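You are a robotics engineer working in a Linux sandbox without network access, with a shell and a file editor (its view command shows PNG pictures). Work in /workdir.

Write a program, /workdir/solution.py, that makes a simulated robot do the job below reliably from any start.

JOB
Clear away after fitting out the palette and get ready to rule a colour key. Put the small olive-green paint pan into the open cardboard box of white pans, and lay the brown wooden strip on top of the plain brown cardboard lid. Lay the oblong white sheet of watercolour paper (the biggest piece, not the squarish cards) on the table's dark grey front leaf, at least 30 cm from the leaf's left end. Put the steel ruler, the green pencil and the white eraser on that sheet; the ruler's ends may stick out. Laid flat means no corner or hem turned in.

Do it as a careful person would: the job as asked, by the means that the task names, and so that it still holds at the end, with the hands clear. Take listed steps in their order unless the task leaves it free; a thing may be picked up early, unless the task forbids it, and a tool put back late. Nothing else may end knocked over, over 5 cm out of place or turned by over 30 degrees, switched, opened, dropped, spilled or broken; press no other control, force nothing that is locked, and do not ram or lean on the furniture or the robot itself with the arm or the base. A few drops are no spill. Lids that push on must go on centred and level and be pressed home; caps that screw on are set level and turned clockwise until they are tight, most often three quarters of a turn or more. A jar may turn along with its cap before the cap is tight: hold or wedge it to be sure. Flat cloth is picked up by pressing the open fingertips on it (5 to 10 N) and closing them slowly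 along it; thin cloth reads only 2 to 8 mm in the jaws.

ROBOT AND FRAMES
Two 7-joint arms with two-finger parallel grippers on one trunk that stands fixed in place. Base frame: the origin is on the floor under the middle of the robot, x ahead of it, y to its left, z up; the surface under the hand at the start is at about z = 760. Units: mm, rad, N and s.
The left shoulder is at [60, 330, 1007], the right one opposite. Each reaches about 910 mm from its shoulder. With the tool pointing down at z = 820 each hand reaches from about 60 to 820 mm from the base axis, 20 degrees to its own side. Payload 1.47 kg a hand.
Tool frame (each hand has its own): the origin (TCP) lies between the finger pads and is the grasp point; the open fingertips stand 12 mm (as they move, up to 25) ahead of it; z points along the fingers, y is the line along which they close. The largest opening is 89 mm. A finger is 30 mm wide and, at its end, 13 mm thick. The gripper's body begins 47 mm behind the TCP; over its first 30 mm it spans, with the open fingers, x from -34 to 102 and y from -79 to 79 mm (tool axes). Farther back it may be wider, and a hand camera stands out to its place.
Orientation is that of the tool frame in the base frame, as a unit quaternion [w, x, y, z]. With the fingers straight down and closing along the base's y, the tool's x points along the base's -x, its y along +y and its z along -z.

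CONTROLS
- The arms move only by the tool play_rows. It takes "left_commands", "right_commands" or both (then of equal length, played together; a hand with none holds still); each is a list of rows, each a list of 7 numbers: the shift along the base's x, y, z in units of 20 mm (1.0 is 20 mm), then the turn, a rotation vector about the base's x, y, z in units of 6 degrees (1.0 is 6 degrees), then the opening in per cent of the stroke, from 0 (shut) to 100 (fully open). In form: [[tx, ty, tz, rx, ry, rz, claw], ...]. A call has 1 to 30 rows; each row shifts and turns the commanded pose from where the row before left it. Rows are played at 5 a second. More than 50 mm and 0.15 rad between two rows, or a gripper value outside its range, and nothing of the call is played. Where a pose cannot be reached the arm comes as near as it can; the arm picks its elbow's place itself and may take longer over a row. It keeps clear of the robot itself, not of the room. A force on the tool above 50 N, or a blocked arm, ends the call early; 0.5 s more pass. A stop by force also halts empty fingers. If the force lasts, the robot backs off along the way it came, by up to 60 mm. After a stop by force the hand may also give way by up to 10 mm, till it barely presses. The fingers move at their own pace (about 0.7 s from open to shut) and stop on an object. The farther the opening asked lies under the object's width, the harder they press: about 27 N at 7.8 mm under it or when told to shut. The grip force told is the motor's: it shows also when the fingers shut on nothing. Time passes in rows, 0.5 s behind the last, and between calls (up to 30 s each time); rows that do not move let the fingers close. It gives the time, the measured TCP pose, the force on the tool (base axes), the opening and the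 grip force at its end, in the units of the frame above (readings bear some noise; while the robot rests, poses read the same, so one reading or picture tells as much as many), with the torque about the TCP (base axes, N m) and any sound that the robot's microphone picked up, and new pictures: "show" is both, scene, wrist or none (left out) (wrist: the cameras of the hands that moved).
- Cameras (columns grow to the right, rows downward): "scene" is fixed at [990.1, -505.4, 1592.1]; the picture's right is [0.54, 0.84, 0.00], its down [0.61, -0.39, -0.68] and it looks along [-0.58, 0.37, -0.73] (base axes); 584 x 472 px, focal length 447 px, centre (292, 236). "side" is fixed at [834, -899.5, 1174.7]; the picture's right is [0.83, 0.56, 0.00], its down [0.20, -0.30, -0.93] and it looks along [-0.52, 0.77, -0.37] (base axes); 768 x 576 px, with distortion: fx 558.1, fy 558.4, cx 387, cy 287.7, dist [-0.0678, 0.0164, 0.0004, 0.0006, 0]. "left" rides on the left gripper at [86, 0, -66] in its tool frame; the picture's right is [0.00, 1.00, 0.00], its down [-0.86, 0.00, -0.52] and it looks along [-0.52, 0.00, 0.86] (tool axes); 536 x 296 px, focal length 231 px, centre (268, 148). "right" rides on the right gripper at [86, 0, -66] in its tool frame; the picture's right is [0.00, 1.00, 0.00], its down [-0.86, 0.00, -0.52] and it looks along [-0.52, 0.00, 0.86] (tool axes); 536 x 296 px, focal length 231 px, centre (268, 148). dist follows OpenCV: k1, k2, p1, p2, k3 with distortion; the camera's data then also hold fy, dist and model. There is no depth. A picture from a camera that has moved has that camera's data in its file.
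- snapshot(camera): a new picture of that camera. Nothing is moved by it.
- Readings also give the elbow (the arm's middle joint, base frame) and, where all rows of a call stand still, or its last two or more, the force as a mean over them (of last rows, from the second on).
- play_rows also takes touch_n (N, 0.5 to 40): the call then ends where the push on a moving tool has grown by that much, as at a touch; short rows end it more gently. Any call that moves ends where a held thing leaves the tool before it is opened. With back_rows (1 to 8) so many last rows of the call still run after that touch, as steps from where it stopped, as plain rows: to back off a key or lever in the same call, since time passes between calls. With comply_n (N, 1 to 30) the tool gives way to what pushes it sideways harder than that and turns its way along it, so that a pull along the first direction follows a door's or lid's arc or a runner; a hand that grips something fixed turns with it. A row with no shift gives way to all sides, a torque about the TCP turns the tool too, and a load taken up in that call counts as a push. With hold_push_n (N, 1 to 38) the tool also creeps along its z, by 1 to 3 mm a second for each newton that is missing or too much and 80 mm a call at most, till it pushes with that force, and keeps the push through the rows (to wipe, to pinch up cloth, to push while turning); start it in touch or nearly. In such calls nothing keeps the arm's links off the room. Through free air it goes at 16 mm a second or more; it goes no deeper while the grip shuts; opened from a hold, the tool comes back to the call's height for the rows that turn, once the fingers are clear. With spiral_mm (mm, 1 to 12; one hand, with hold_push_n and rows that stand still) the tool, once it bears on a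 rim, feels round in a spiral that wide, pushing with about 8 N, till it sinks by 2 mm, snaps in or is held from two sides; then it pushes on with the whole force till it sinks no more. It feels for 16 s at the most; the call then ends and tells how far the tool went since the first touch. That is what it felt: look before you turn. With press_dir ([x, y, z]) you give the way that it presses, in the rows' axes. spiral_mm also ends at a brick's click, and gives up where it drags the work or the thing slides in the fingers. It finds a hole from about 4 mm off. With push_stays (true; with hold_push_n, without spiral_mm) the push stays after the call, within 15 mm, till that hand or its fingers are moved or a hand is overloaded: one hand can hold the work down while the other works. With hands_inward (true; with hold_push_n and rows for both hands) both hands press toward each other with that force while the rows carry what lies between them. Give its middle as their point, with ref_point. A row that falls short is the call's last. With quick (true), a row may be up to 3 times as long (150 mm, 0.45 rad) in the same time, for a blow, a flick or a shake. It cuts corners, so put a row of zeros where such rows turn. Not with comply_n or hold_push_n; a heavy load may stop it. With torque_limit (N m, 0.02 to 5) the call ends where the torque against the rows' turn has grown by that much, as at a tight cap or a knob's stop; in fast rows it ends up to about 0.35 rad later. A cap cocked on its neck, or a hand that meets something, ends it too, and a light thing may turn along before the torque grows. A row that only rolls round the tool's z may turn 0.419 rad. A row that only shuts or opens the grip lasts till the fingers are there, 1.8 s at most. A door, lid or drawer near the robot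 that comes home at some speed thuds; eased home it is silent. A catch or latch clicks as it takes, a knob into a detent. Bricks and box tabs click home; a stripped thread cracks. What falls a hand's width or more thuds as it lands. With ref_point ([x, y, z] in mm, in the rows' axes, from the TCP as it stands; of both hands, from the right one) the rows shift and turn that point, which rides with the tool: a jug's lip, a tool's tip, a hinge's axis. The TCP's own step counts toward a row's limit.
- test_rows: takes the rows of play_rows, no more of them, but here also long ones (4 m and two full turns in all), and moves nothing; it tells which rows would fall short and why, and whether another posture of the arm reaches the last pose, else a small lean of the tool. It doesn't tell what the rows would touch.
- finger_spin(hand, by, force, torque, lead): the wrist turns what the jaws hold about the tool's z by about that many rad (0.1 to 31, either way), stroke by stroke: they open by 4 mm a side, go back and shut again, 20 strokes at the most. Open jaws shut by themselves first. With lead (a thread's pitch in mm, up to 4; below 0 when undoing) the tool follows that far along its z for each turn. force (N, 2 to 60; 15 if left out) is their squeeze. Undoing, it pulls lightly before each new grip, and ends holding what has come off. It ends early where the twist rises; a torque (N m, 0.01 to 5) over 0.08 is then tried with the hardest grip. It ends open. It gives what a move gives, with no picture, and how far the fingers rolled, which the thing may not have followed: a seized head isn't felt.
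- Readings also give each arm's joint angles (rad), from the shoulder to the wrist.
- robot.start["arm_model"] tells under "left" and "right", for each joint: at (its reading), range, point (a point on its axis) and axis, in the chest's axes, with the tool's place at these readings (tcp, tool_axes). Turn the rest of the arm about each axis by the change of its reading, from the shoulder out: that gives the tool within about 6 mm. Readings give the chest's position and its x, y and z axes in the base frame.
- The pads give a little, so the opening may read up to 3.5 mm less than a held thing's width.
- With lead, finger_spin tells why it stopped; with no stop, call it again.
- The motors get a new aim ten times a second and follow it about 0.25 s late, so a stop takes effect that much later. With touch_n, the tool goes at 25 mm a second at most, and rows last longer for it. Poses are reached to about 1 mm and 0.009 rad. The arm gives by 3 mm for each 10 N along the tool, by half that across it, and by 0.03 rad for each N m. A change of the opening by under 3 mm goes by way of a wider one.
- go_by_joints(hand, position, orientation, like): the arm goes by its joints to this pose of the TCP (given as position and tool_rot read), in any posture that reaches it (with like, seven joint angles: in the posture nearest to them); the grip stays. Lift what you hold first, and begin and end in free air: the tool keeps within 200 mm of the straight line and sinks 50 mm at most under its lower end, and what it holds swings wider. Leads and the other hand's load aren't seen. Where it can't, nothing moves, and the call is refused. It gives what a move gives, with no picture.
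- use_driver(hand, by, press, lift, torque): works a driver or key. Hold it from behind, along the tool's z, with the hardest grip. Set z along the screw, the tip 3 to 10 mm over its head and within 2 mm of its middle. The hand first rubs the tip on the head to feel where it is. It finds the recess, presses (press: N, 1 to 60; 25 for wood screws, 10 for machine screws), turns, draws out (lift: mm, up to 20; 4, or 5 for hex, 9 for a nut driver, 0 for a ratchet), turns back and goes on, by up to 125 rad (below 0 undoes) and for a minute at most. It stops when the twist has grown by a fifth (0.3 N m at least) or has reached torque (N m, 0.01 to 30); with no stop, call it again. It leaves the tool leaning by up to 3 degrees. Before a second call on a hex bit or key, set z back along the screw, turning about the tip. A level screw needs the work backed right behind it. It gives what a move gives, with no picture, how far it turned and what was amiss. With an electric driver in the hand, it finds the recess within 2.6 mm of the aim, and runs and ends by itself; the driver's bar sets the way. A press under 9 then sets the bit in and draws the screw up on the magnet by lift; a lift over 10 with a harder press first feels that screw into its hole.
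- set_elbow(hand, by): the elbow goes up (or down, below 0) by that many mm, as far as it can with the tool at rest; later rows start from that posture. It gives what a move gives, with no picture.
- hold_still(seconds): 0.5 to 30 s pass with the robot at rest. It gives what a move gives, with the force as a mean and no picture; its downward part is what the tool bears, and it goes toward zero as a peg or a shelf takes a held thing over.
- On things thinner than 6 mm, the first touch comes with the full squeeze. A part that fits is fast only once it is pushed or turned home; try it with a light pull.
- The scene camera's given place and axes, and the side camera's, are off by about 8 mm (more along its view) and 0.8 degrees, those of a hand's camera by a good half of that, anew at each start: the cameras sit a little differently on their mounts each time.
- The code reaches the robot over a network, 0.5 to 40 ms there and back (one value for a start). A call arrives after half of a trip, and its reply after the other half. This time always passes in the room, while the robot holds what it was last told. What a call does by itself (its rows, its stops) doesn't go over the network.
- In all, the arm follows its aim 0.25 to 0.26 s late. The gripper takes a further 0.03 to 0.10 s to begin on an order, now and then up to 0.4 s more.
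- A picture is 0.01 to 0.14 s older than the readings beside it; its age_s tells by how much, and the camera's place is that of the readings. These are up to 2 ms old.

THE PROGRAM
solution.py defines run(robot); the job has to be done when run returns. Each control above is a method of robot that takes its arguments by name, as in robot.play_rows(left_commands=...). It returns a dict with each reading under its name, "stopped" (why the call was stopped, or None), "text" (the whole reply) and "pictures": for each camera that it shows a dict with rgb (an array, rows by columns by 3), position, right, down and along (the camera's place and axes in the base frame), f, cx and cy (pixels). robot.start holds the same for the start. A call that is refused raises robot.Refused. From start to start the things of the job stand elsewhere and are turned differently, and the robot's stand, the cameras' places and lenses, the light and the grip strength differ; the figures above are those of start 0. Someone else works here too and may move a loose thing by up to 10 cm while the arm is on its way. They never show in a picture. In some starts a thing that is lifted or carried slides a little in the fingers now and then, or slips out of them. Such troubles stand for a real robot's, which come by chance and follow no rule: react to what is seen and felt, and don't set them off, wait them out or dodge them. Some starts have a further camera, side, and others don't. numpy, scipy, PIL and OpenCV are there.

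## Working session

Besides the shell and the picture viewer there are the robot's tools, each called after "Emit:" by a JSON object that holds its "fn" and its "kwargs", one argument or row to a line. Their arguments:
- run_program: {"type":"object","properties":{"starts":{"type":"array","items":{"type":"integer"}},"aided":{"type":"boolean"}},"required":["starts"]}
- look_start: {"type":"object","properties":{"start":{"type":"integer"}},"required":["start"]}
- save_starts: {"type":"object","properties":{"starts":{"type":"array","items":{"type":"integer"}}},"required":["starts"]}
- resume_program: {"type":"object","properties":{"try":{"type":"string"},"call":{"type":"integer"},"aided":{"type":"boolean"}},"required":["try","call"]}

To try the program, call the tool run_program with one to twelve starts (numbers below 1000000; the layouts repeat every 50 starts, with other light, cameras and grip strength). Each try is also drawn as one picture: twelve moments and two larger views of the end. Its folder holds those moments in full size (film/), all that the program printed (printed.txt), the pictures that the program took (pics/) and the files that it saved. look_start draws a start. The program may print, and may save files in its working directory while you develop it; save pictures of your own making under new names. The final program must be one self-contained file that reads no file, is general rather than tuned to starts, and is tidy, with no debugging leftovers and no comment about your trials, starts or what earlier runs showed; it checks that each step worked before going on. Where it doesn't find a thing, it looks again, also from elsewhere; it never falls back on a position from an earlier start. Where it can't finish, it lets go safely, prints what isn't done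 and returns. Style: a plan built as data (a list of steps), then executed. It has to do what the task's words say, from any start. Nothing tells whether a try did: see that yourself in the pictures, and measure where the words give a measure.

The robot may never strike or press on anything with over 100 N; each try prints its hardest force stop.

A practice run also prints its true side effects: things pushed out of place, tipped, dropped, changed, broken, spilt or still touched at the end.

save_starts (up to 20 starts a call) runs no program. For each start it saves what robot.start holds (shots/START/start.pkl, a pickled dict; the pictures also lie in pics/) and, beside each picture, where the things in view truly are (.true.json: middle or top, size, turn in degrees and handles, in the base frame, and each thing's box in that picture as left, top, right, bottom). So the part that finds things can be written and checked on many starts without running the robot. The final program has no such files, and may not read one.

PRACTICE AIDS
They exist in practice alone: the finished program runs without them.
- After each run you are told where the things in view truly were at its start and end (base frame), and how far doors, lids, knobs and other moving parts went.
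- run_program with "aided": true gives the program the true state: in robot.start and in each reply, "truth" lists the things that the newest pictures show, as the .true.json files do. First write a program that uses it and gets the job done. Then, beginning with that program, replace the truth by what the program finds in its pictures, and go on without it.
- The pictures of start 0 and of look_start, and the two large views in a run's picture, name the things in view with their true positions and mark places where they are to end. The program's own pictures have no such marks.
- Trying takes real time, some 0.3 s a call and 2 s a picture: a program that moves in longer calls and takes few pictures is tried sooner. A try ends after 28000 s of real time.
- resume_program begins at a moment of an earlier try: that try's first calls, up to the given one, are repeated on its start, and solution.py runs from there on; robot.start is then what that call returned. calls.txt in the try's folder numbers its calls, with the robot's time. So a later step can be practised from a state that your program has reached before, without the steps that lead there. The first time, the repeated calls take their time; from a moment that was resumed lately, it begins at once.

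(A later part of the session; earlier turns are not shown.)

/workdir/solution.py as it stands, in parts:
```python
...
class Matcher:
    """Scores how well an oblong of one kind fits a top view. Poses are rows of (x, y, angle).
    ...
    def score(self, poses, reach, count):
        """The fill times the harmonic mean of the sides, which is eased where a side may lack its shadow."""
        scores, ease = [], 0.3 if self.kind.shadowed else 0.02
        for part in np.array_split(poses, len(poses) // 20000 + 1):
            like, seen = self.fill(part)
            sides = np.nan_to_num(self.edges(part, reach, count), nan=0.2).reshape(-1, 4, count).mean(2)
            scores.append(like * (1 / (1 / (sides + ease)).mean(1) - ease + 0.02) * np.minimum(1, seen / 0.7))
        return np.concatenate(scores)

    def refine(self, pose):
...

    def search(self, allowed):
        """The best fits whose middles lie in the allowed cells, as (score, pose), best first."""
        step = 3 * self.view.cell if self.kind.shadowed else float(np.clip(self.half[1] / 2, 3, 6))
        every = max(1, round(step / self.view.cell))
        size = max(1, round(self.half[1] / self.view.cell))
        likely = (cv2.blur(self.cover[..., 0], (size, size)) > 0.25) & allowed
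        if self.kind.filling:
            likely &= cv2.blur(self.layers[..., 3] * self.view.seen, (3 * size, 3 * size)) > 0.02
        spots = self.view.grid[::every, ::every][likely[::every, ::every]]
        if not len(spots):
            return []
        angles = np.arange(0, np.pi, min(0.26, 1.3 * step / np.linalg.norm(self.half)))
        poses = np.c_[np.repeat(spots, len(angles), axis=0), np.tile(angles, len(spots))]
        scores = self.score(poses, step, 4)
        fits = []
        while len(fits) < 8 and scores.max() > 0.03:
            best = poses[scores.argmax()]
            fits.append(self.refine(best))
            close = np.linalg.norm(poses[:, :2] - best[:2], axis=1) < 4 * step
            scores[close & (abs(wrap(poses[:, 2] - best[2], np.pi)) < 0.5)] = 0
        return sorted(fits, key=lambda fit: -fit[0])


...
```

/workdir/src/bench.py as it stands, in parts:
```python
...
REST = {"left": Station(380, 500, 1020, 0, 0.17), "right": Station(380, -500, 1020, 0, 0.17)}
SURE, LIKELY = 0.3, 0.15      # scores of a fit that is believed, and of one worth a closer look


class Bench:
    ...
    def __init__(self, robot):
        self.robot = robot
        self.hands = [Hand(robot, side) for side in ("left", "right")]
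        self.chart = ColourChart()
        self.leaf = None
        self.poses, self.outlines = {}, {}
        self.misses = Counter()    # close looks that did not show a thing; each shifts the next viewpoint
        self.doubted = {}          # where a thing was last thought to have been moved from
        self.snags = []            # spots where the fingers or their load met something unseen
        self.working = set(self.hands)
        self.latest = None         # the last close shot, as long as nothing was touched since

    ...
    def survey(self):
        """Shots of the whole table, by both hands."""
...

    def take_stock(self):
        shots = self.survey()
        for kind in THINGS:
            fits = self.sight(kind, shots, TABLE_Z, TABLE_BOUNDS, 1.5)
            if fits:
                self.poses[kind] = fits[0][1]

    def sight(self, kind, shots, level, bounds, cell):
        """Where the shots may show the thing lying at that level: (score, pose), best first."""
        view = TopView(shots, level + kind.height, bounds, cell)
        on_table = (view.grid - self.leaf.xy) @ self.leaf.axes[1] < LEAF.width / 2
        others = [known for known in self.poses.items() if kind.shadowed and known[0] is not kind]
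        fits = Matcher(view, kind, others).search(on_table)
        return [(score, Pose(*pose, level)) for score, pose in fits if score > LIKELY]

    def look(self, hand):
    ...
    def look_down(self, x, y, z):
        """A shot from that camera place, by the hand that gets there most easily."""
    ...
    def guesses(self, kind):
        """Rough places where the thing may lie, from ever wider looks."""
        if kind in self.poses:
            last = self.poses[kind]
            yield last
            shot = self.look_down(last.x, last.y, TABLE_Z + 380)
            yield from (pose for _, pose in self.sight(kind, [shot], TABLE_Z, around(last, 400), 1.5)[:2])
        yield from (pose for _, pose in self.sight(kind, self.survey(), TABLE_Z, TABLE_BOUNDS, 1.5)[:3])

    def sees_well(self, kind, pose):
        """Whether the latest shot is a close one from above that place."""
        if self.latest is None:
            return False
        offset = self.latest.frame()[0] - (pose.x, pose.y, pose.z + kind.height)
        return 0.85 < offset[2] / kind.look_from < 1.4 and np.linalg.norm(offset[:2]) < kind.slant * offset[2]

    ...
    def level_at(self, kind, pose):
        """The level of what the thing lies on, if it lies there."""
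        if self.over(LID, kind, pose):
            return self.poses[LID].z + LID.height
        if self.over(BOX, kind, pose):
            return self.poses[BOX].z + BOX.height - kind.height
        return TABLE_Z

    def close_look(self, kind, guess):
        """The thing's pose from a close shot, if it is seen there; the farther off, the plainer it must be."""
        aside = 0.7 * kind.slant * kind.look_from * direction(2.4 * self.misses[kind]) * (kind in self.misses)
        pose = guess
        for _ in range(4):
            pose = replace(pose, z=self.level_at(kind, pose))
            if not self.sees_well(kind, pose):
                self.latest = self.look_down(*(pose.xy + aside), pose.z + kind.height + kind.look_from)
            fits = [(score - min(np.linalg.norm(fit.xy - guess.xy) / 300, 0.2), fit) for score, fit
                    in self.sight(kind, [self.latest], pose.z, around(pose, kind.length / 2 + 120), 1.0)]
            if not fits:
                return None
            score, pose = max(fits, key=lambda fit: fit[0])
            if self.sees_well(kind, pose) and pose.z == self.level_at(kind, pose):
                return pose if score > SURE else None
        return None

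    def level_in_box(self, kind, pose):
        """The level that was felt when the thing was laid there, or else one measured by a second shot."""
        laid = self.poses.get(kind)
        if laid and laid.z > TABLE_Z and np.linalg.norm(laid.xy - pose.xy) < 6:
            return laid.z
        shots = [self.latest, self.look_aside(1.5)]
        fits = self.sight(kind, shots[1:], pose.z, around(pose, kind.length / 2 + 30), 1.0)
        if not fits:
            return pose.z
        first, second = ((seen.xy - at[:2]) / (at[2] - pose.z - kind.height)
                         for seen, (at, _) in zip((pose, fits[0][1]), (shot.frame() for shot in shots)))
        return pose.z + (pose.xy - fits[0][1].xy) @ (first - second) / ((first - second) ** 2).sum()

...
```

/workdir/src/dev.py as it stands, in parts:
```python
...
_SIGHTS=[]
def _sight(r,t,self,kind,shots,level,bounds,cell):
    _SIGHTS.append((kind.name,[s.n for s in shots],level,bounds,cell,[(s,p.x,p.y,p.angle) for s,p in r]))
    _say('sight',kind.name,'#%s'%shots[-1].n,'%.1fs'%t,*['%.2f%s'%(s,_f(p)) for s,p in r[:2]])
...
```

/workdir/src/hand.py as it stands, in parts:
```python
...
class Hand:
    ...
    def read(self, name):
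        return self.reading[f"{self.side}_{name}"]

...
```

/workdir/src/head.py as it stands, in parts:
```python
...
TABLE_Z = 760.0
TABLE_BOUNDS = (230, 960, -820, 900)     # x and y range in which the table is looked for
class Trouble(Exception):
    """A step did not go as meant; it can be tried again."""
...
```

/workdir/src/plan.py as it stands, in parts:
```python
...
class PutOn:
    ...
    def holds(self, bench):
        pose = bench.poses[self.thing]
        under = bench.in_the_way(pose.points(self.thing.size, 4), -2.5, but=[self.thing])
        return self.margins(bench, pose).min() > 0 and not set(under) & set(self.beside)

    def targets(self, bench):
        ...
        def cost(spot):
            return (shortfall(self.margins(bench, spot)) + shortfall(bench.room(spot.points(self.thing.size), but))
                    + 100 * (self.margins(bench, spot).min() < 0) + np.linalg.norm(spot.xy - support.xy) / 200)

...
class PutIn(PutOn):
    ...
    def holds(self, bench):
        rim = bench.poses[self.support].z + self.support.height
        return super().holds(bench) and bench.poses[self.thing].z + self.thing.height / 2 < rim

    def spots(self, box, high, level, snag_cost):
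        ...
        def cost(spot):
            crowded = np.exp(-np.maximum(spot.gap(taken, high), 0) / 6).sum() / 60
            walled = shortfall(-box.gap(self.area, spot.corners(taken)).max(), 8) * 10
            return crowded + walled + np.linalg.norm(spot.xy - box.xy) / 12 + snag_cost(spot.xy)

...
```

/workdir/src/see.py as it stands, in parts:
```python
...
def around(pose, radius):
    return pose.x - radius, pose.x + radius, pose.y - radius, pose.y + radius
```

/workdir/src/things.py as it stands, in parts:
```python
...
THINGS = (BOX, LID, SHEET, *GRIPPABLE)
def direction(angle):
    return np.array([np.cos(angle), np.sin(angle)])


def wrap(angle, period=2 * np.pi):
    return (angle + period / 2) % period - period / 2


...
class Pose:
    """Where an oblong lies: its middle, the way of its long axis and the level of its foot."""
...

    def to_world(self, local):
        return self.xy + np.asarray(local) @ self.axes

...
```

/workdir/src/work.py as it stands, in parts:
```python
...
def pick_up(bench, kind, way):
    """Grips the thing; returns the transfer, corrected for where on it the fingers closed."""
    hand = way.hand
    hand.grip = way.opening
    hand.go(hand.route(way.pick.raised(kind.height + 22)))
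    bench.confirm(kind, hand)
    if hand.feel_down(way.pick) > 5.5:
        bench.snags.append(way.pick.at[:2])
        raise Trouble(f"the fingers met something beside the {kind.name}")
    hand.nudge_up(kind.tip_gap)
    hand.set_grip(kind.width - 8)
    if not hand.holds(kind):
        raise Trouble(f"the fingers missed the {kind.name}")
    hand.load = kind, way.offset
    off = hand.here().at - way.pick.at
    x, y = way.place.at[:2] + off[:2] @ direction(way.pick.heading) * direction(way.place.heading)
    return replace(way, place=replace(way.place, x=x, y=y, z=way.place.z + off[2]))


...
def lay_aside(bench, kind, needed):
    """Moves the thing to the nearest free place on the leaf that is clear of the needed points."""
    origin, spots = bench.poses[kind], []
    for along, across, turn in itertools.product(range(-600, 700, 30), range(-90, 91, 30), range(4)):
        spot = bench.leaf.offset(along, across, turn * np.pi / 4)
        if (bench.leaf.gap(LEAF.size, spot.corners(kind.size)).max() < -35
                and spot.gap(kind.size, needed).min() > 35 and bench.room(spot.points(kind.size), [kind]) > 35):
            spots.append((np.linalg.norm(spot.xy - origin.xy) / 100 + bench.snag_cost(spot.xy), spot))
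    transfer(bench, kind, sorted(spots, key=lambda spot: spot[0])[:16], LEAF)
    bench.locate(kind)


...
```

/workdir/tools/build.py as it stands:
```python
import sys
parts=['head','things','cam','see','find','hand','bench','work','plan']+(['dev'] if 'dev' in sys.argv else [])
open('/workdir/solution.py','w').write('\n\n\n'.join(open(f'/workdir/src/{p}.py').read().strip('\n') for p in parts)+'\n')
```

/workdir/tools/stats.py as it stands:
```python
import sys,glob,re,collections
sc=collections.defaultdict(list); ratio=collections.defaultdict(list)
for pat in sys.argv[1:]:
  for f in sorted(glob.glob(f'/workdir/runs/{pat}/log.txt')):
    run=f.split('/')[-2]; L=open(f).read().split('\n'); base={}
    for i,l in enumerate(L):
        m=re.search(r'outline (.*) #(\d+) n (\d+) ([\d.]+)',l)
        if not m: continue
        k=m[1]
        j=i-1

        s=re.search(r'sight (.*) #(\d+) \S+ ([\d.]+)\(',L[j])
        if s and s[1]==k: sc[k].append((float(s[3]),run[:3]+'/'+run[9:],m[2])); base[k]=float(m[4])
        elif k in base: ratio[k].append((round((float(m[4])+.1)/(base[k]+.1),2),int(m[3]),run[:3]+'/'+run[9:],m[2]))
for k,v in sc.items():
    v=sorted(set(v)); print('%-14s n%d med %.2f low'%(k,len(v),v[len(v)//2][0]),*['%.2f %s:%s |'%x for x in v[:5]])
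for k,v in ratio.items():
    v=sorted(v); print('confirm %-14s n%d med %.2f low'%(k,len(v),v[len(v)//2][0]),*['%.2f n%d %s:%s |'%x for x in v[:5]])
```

```bash
cd /workdir; python3 - <<'E'
p='src/find.py'; s=open(p).read()
s=s.replace("""        \"\"\"The fill times the harmonic mean of the sides, which is eased where a side may lack its shadow.\"\"\"
        scores, ease = [], 0.3 if self.kind.shadowed else 0.02
""","""        scores = []
""")
s=s.replace("scores.append(like * (1 / (1 / (sides + ease)).mean(1) - ease + 0.02) * np.minimum(1, seen / 0.7))","scores.append(like / (1 / (sides + 0.02)).mean(1) * np.minimum(1, seen / 0.7))")
open(p,'w').write(s)
E
time python3 tools/t_er.py pic
```

```text
bare false   n25 med 0.32 | 0.93 start64:43 0.87 start61:42 0.59 start68:78 0.50 start5:42 0.44 start56:45
bare seed    n25 med 0.17 | 0.29 start64:43 0.28 start67:48 0.27 start12:52 0.27 start0:53 0.22 start63:44
leaf false   n25 med 0.16 | 0.47 start61:27 0.34 start66:27 0.31 start67:26 0.29 start57:27 0.29 start58:27
leaf search  n25 med 0.86 | 0.00 start68:26 0.32 start58:27 0.73 start69:26 0.82 start63:27 0.83 start56:29
mat false    n18 med 0.38 | 0.62 start72:10 0.56 start3:10 0.55 start57:10 0.51 start51:10 0.51 start0:10
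pos err      n52 med 1.12 | 2.38 start63:90 2.25 start68:101 2.11 start67:65 2.00 start61:47 1.98 start65:66
pos false    n52 med 0.31 | 0.49 start56:50 0.44 start12:67 0.43 start58:55 0.43 start0:58 0.42 start66:61
pos search   n52 med 0.57 | 0.00 start2:51 0.00 start69:53 0.00 start69:75 0.38 start57:76 0.45 start12:65
pos seed     n52 med 0.56 | 0.27 start69:75 0.36 start69:53 0.38 start57:76 0.40 start12:65 0.45 start2:51
real	0m53.875s
user	0m54.011s
sys	0m5.409s
```

```bash
cd /workdir; cat tools/mk_er.py; grep -n "eraser" runs/017_start68/log.txt | head -12; grep -n "eraser" runs/014_start58/log.txt | head -8; cat tools/shots.py; python3 tools/shots.py 2 017_start68:26,78 014_start58:27 013_start2:51
```

```text
from lib import *
import re
T={'013':{0:(352,173,-90),3:(486,231,-83),4:(431,199,89),5:(474,226,89),2:(483,225,90)},
'014':{12:(486,225,-87),51:(428,201,91),56:(537,185,-80),57:(414,200,89),58:(481,183,-84),59:(408,225,90),60:(481,202,90),61:(456,249,96),63:(454,247,90),64:(349,252,89)},
'017':{65:(450,150,-91),66:(450,200,91),67:(357,273,-91),68:(458,247,-83),69:(404,228,-94),70:(429,200,89),71:(484,146,-95),72:(420,174,97),73:(431,198,90),74:(403,202,-91)}}
out=[]
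for r,D in T.items():
  for st,t in D.items():
    f=f'{r}_start{st}'; S,d=runshots(f); t=Pose(t[0],t[1],np.radians(t[2])); L=open(f'/workdir/runs/{f}/log.txt').read()
    ms=[m for m in re.finditer('transfer eraser left',L)]; after=int(re.search(r'sight .*#(\d+)',L[ms[-1].end():])[1])
    def others(n): return [(k,[tuple(x[5][0][1:]) for x in d['sights'] if x[0]==k and x[5] and x[1][-1]<=n and x[5][0][0]>.3][-1]) for k in('sheet','ruler','pencil')]
    pos=[n for n in range(after,len(S)) if np.hypot(*(S[n].frame()[0][:2]-t.xy))<40 and 890<S[n].frame()[0][2]<990]
    for n in pos[:6 if st==69 else 2]: out.append((f,n,'pos',(t.x,t.y,t.angle),others(n),d['shots'][n]))
    first=[m for m in ms if abs(float(re.search(r'\] \((\S+) (\S+)',L[m.end():])[2])-t.y)<40][0]
    before=[x[1][0] for x in d['sights'] if x[0]=='pencil' and len(x[1])==1 and x[1][0]<int(re.search(r'#(\d+)',L[first.end():])[1])][-1]
    out.append((f,before,'bare',(t.x,t.y,t.angle),others(before),d['shots'][before]))
    for n in ([69,70,71,88,89,97,101,57,59] if st==69 else [10] if st%3==0 else []): out.append((f,n,'mat',(*S[n].frame()[0][:2],0),[],d['shots'][n]))
    x=[x for x in d['sights'] if x[0]=='eraser' and len(x[1])==1][0]; out.append((f,x[1][0],'leaf',x[5][0][1:],[],d['shots'][x[1][0]]))
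pickle.dump(out,open('/workdir/er.pkl','wb')); print(len(out))
8:sight eraser #9 3.3s 0.85(457.3 190.3 41.3° z760) 0.40(804.3 -307.8 36.2° z760)
68: 127.3 sight eraser #26 0.3s 0.16(408.5 125.0 29.9° z760)
69: 129.6 sight eraser #27 0.3s 0.83(411.4 117.3 49.4° z760) 0.83(410.5 118.0 50.0° z760)
70: 129.6   outline eraser #27 n 64 0.84
90: 157.9 sight eraser #32 0.4s 0.78(411.2 117.8 51.4° z760) 0.78(411.4 117.5 50.3° z760)
91: 157.9   outline eraser #32 n 64 0.83
112: 191.0 sight eraser #38 0.4s 0.80(410.6 118.3 48.6° z760) 0.80(410.5 118.3 48.7° z760)
113: 191.0   outline eraser #38 n 64 0.83
170: 295.1 sight eraser #51 0.4s 0.75(410.8 118.5 50.9° z760) 0.37(542.2 67.5 95.7° z760)
171: 295.1   outline eraser #51 n 64 0.79
235: 375.4 sight eraser #68 0.6s 0.82(410.0 118.5 50.5° z760) 0.35(519.1 191.6 105.7° z760)
236: 375.4   outline eraser #68 n 64 0.83
8:sight eraser #9 4.6s 0.87(551.2 1.9 70.8° z760) 0.37(726.8 -360.4 162.5° z760)
65: 126.8 sight eraser #27 0.7s 0.28(597.9 -52.2 73.8° z760) 0.28(601.4 -53.3 80.4° z760)
66: 129.2 sight eraser #28 0.8s 0.29(709.8 62.2 -4.6° z760) 0.29(709.9 62.4 175.9° z760)
67: 132.2 sight eraser #29 1.3s 0.25(615.5 65.3 97.1° z760) 0.24(614.4 83.4 92.7° z760)
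68: 135.5 sight eraser #30 0.8s 0.85(549.8 87.1 71.4° z760) 0.27(540.8 67.5 71.8° z760)
69: 138.6 sight eraser #31 1.3s 0.86(550.0 86.9 70.9° z760) 0.86(549.9 87.0 70.8° z760)
70: 142.2 sight eraser #32 0.6s 0.56(549.2 87.3 71.8° z760) 0.21(602.8 90.4 86.1° z760)
71: 142.2   outline eraser #32 n 64 0.73
from lib import *
ims=[]
for a in sys.argv[2:]:
    f,ns=a.split(':'); S,d=runshots(f)
    for n in ns.split(','):
        s=S[int(n)]; im=np.ascontiguousarray(s.rgb[...,::-1]).copy()
        cs,_=cv2.findContours(np.uint8(s.clear<0.5),cv2.RETR_LIST,cv2.CHAIN_APPROX_SIMPLE); cv2.drawContours(im,cs,-1,(255,0,255),1)
        for name,sh,level,b,c,fits in d['sights']:
            if sh==[int(n)%len(S)] and fits:
                k=KIND[name]; P=Pose(*fits[0][1:]).corners(k.size); uv=s.pixels(np.c_[P,[level+k.height]*4])
                for q in uv: cv2.circle(im,tuple(map(int,q.round())),2,(0,0,255),-1)
        cv2.putText(im,f[4:]+' '+n,(5,16),0,.5,(0,255,255),1); ims.append(im)
c=int(sys.argv[1])
while len(ims)%c: ims.append(ims[0]*0)
cv2.imwrite('/workdir/pics/m.png',np.vstack([np.hstack(ims[i:i+c]) for i in range(0,len(ims),c)]))
```

View /workdir/pics/m.png

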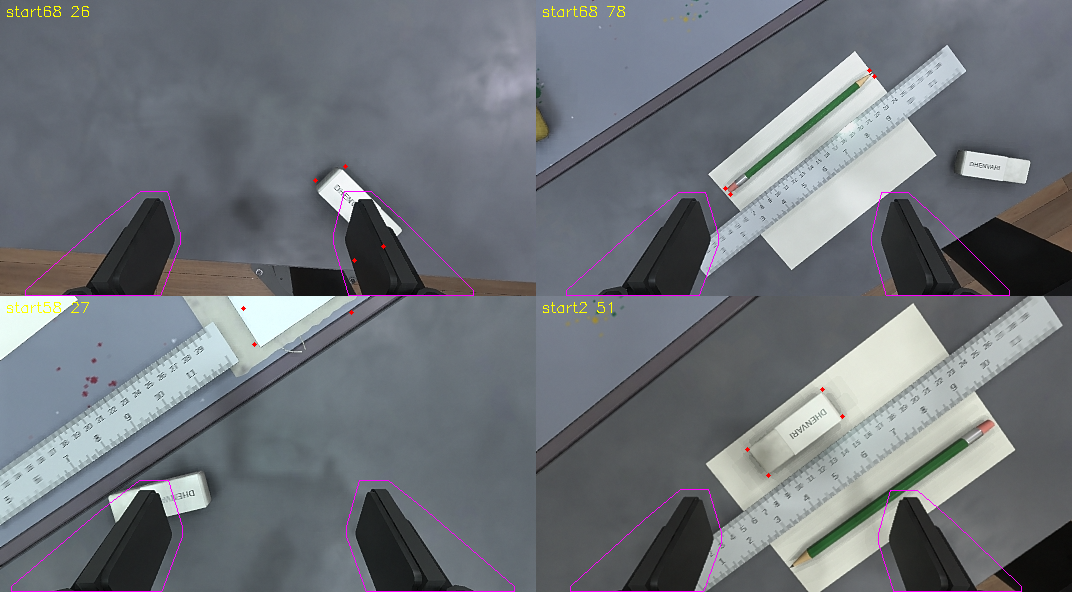

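```bash
cd /workdir; python3 - <<'E'
p='src/find.py'; s=open(p).read()
s=s.replace('''    def search(self, allowed):
        """The best fits whose middles lie in the allowed cells, as (score, pose), best first."""
''','''    def search(self, allowed):
        """The best fits whose middles lie in the allowed cells, as (score, pose)."""
''')
s=s.replace("        return sorted(fits, key=lambda fit: -fit[0])\n","        return fits\n")
open(p,'w').write(s)

p='src/things.py'; s=open(p).read()
s=s.replace('''    def to_world(self, local):
''','''    def distance(self, other):
        return float(np.linalg.norm(self.xy - other.xy))

    def matches(self, other):
        """Whether an oblong lies much the same at both poses."""
        return self.distance(other) < 5 and abs(wrap(self.angle - other.angle, np.pi)) < 0.15

    def to_world(self, local):
''')
open(p,'w').write(s)

p='src/bench.py'; s=open(p).read()
s=s.replace('''SURE, LIKELY = 0.3, 0.15      # scores of a fit that is believed, and of one worth a closer look
''','''SURE, LIKELY = 0.3, 0.15      # scores of a fit that is believed, and of one worth a closer look
STRAY = 300.0                 # how far from where it was last known a thing is looked for
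''')
s=s.replace('''        self.poses, self.outlines = {}, {}
''','''        self.poses, self.outlines = {}, {}
        self.known = set()         # things seen from close by, and not missed by the fingers since
''')
s=s.replace('''    def sight(self, kind, shots, level, bounds, cell):
        """Where the shots may show the thing lying at that level: (score, pose), best first."""
''','''    def sight(self, kind, shots, level, bounds, cell, hint=None):
        """Where the shots may show the thing lying at that level: (score, pose), best first."""
''')
s=s.replace('''        fits = Matcher(view, kind, others).search(on_table)
        return [(score, Pose(*pose, level)) for score, pose in fits if score > LIKELY]
''','''        matcher = Matcher(view, kind, others)
        fits = matcher.search(on_table) + ([matcher.refine(np.append(hint.xy, hint.angle))] if hint else [])
        return [(score, Pose(*pose, level)) for score, pose in sorted(fits, key=lambda fit: -fit[0]) if score > LIKELY]
''')
s=s.replace('''        if kind in self.poses:
            last = self.poses[kind]
            yield last
            shot = self.look_down(last.x, last.y, TABLE_Z + 380)
            yield from (pose for _, pose in self.sight(kind, [shot], TABLE_Z, around(last, 400), 1.5)[:2])
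        yield from (pose for _, pose in self.sight(kind, self.survey(), TABLE_Z, TABLE_BOUNDS, 1.5)[:3])
''','''        last, bounds = self.poses.get(kind), TABLE_BOUNDS
        if last and kind not in self.lost:
            yield last
            shot = self.look_down(last.x, last.y, TABLE_Z + 380)
            yield from (pose for _, pose in self.sight(kind, [shot], TABLE_Z, around(last, 400), 1.5)[:2])
        yield from (pose for _, pose in self.sight(kind, self.survey(), TABLE_Z, TABLE_BOUNDS, 1.5)[:3])
''')
open(p,'w').write(s)
E
python3 tools/stats.py '014_*' '017_*'
```

```text
box of pans    n92 med 0.51 low 0.37 014/63:95 | 0.39 014/63:17 | 0.40 014/56:57 | 0.40 014/56:65 | 0.40 014/63:101 |
olive pan      n45 med 0.60 low 0.42 014/12:11 | 0.42 017/68:17 | 0.43 017/70:11 | 0.44 014/63:11 | 0.44 017/65:11 |
cardboard lid  n71 med 0.65 low 0.51 014/63:23 | 0.54 014/58:23 | 0.54 014/63:85 | 0.54 017/66:63 | 0.58 014/61:50 |
wooden strip   n71 med 0.77 low 0.54 014/63:89 | 0.67 014/56:67 | 0.68 014/56:25 | 0.69 014/58:23 | 0.69 017/69:121 |
sheet          n292 med 0.62 low 0.31 014/56:63 | 0.35 014/56:60 | 0.36 014/56:60 | 0.39 017/69:130 | 0.40 017/69:100 |
ruler          n197 med 0.67 low 0.35 014/12:74 | 0.36 017/69:107 | 0.38 017/69:133 | 0.39 017/69:154 | 0.40 017/69:124 |
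pencil         n176 med 0.77 low 0.44 014/58:26 | 0.46 017/71:29 | 0.52 014/59:68 | 0.54 014/51:26 | 0.55 017/65:25 |
eraser         n132 med 0.63 low 0.33 017/69:135 | 0.35 017/69:89 | 0.37 017/69:110 | 0.37 017/69:114 | 0.37 017/69:122 |
confirm olive pan      n48 med 1.00 low 0.57 n64 014/51:15 | 0.70 n54 017/71:15 | 0.70 n64 017/66:16 | 0.75 n64 014/58:15 | 0.75 n64 017/73:15 |
confirm box of pans    n21 med 0.94 low 0.71 n38 017/71:16 | 0.72 n34 017/69:16 | 0.75 n37 014/57:16 | 0.76 n37 014/59:24 | 0.77 n39 014/51:16 |
confirm wooden strip   n22 med 0.99 low 0.93 n62 017/66:21 | 0.94 n57 014/12:21 | 0.94 n58 017/69:20 | 0.95 n62 014/64:21 | 0.96 n46 017/68:20 |
confirm cardboard lid  n20 med 0.99 low 0.93 n39 014/60:22 | 0.93 n43 017/67:21 | 0.97 n37 014/64:22 | 0.98 n29 014/63:22 | 0.98 n36 014/59:30 |
confirm ruler          n54 med 0.94 low 0.42 n22 017/67:35 | 0.69 n18 014/63:62 | 0.80 n22 017/72:36 | 0.83 n20 014/51:28 | 0.86 n22 014/63:36 |
confirm pencil         n40 med 1.00 low 0.86 n59 014/63:30 | 0.87 n51 014/12:36 | 0.90 n54 017/73:32 | 0.91 n56 014/63:64 | 0.92 n55 017/69:29 |
confirm eraser         n44 med 0.98 low 0.61 n63 014/57:63 | 0.87 n64 014/12:38 | 0.89 n64 014/63:46 | 0.89 n64 017/73:34 | 0.90 n56 014/12:54 |
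confirm sheet          n89 med 0.99 low 0.86 n33 017/68:82 | 0.88 n28 014/12:45 | 0.88 n32 017/65:45 | 0.91 n28 017/69:36 | 0.93 n33 017/68:90 |
```

```bash
cd /workdir; python3 - <<'E'
p='src/bench.py'; s=open(p).read()
s=s.replace('''        self.known = set()         # things seen from close by, and not missed by the fingers since
''','''        self.lost = set()          # things that were seen, but not found there by the fingers
''')
s=s.replace('''    def take_stock(self):
        shots = self.survey()
        for kind in THINGS:
            fits''','''    def take_stock(self, kinds=THINGS):
        """Notes each thing's likeliest place on the whole table, whatever was known of it."""
        shots = self.survey()
        for kind in kinds:
            self.outlines.pop(kind, None)
            self.lost.discard(kind)
            fits''')
a=s.index("        last, bounds = self.poses.get(kind), TABLE_BOUNDS"); b=s.index("    def sees_well")
s=s[:a]+'''        if kind in self.lost:
            self.take_stock([kind])
        last = self.poses.get(kind)
        bounds = around(last, STRAY) if kind in self.outlines else TABLE_BOUNDS
        if last:
            yield last
            shot = self.look_down(last.x, last.y, TABLE_Z + 380)
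            yield from (pose for _, pose in self.sight(kind, [shot], TABLE_Z, bounds, 1.5)[:2])
        yield from (pose for _, pose in self.sight(kind, self.survey(), TABLE_Z, bounds, 1.5)[:3])

'''+s[b:]
a=s.index("    def close_look"); b=s.index("    def level_in_box")
s=s[:a]+'''    def credit(self, kind, guess, pose):
        """What a fit gains by lying just where the thing is known to be, or loses by being far from the guess."""
        if kind in self.outlines and pose.matches(self.poses[kind]):
            return 0.1
        return -min(pose.distance(guess) / 300, 0.2)

    def close_look(self, kind, guess):
        """The thing's pose from a close shot, if it is seen there."""
        aside = 0.7 * kind.slant * kind.look_from * direction(2.4 * self.misses[kind]) * (kind in self.misses)
        pose = guess
        for _ in range(4):
            pose = replace(pose, z=self.level_at(kind, pose))
            if not self.sees_well(kind, pose):
                self.latest = self.look_down(*(pose.xy + aside), pose.z + kind.height + kind.look_from)
            fits = self.sight(kind, [self.latest], pose.z, around(pose, kind.length / 2 + 120), 1.0, hint=pose)
            if not fits:
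                return None
            score, pose = max(((score + self.credit(kind, guess, fit), fit) for score, fit in fits),
                              key=lambda fit: fit[0])
            if self.sees_well(kind, pose) and pose.z == self.level_at(kind, pose):
                return pose if score > SURE else None
        return None

'''+s[b:]
s=s.replace("if laid and laid.z > TABLE_Z and np.linalg.norm(laid.xy - pose.xy) < 6:","if laid and laid.z > TABLE_Z and laid.distance(pose) < 6:")
open(p,'w').write(s)
p='src/work.py'; s=open(p).read()
s=s.replace('''    if not hand.holds(kind):
        raise Trouble(f"the fingers missed''','''    if not hand.holds(kind):
        bench.lost.add(kind)
        raise Trouble(f"the fingers missed''')
s=s.replace("np.linalg.norm(spot.xy - origin.xy) / 100","spot.distance(origin) / 100")
open(p,'w').write(s)
p='src/plan.py'; s=open(p).read()
s=s.replace("np.linalg.norm(spot.xy - support.xy) / 200","spot.distance(support) / 200").replace("np.linalg.norm(spot.xy - box.xy) / 12","spot.distance(box) / 12")
open(p,'w').write(s)
p='src/dev.py'; s=open(p).read()
s=s.replace("def _sight(r,t,self,kind,shots,level,bounds,cell):","def _sight(r,t,self,kind,shots,level,bounds,cell,hint=None):")
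open(p,'w').write(s)
E
grep -c "fingers missed" runs/01[347]_*/log.txt | grep -v ":0"; grep -h "PRINT" runs/01[347]_*/log.txt | sed 's/^ *[0-9.]* PRINT //' | sort | uniq -c | sort -rn
```

```text
runs/017_start69/log.txt:10
runs/017_start70/log.txt:1
     24 All done.
     13 olive pan in the box of pans: the olive pan is not to be seen
     10 eraser on the sheet: the fingers missed the eraser
      9 sheet on the front leaf: the ruler slipped out of the fingers
      5 sheet on the front leaf: the left arm fell short
      3 ruler on the sheet: the ruler slipped out of the fingers
      2 sheet on the front leaf: there is nothing under the ruler
      1 wooden strip on the cardboard lid: the wooden strip slipped out of the fingers
      1 wooden strip on the cardboard lid: the fingers missed the wooden strip
      1 sheet on the front leaf: the eraser slipped out of the fingers
      1 ruler on the sheet: the ruler is no longer where it was seen
      1 pencil on the sheet: the sheet is no longer where it was seen
      1 pencil on the sheet: the pencil slipped out of the fingers
      1 olive pan in the box of pans: the olive pan slipped out of the fingers
      1 eraser on the sheet: the eraser is not to be seen
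      1 Not done: olive pan in the box of pans; wooden strip on the cardboard lid; sheet on the front leaf; ruler on the sheet; pencil on the sheet; eraser on the sheet
      1 Not done: eraser on the sheet
```

```bash
cd /workdir; python3 tools/build.py dev; grep -l "fell short\|nothing under" runs/01[347]_*/log.txt; grep -B14 -A6 "fingers missed" runs/017_start70/log.txt | cut -c1-170
```

```text
runs/013_start3/log.txt
runs/014_start57/log.txt
runs/014_start59/log.txt
  85.7   outline cardboard lid #18 n 64 0.81
  88.1 sight wooden strip #19 0.2s 0.74(611.8 -222.3 180.0° z760) 0.25(593.8 -221.5 176.2° z760)
  88.1   outline wooden strip #19 n 64 0.80
  88.1 transfer wooden strip right open 29 off 0 [611.8 -222.3 785.0 h-0 l0] [615.3 -94.3 805.0 h13 l0] (615.3 -94.3 193.0° z780) 0.2s
  91.2     play r 8  [612.6 -223.7 816.7 h0 l-0] o29.0/29 ff0 fz0.5 
  91.2   outline wooden strip #20 n 59 0.81
  93.3     play r 8 {'touch_n': 3.0} [611.5 -223.4 791.8 h0 l-0] o29.0/29 ff0 fz-0.1 
  95.1     play r 10 {'touch_n': 3.0} [611.5 -221.6 786.9 h-0 l-0] o29.0/29 ff0 fz0.7 stopped in row 6 (right hand): the force on the tool changed by as much as was asked
  95.1   touch 1.9
  95.8     play r 1  [611.4 -221.5 788.9 h-0 l0] o29.0/29 ff0 fz0.6 
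  97.4     play r 3  [611.4 -221.5 788.9 h-0 l0] o6.8/7 ff0 fz-0.3 
  98.1     play r 1  [611.4 -221.5 789.0 h-0 l0] o6.8/7 ff0 fz0.0 
  99.4     play r 3  [611.4 -221.5 788.9 h-0 l0] o13.1/14 ff0 fz0.6 
 100.7     play r 4  [612.1 -221.2 836.6 h-0 l-0] o13.1/14 ff0 fz0.2 
 100.7 PRINT wooden strip on the cardboard lid: the fingers missed the wooden strip
 102.5 sight cardboard lid #21 0.4s 0.83(616.0 -93.7 -17.5° z760) 0.83(616.0 -93.7 162.4° z760)
 102.5   outline cardboard lid #21 n 64 0.81
 104.8 sight wooden strip #22 0.2s 0.35(675.4 -174.1 -13.1° z760) 0.35(675.5 -173.9 -12.9° z760)
 107.0 sight wooden strip #23 0.4s 0.74(676.0 -173.7 167.7° z760) 0.74(676.2 -173.9 167.7° z760)
 107.0   outline wooden strip #23 n 64 0.79
 107.0 transfer wooden strip right open 29 off -20 [695.5 -178.0 785.0 h-12 l0] [635.4 -88.9 805.0 h14 l0] (616.0 -93.7 14.0° z780) 0.2s
```

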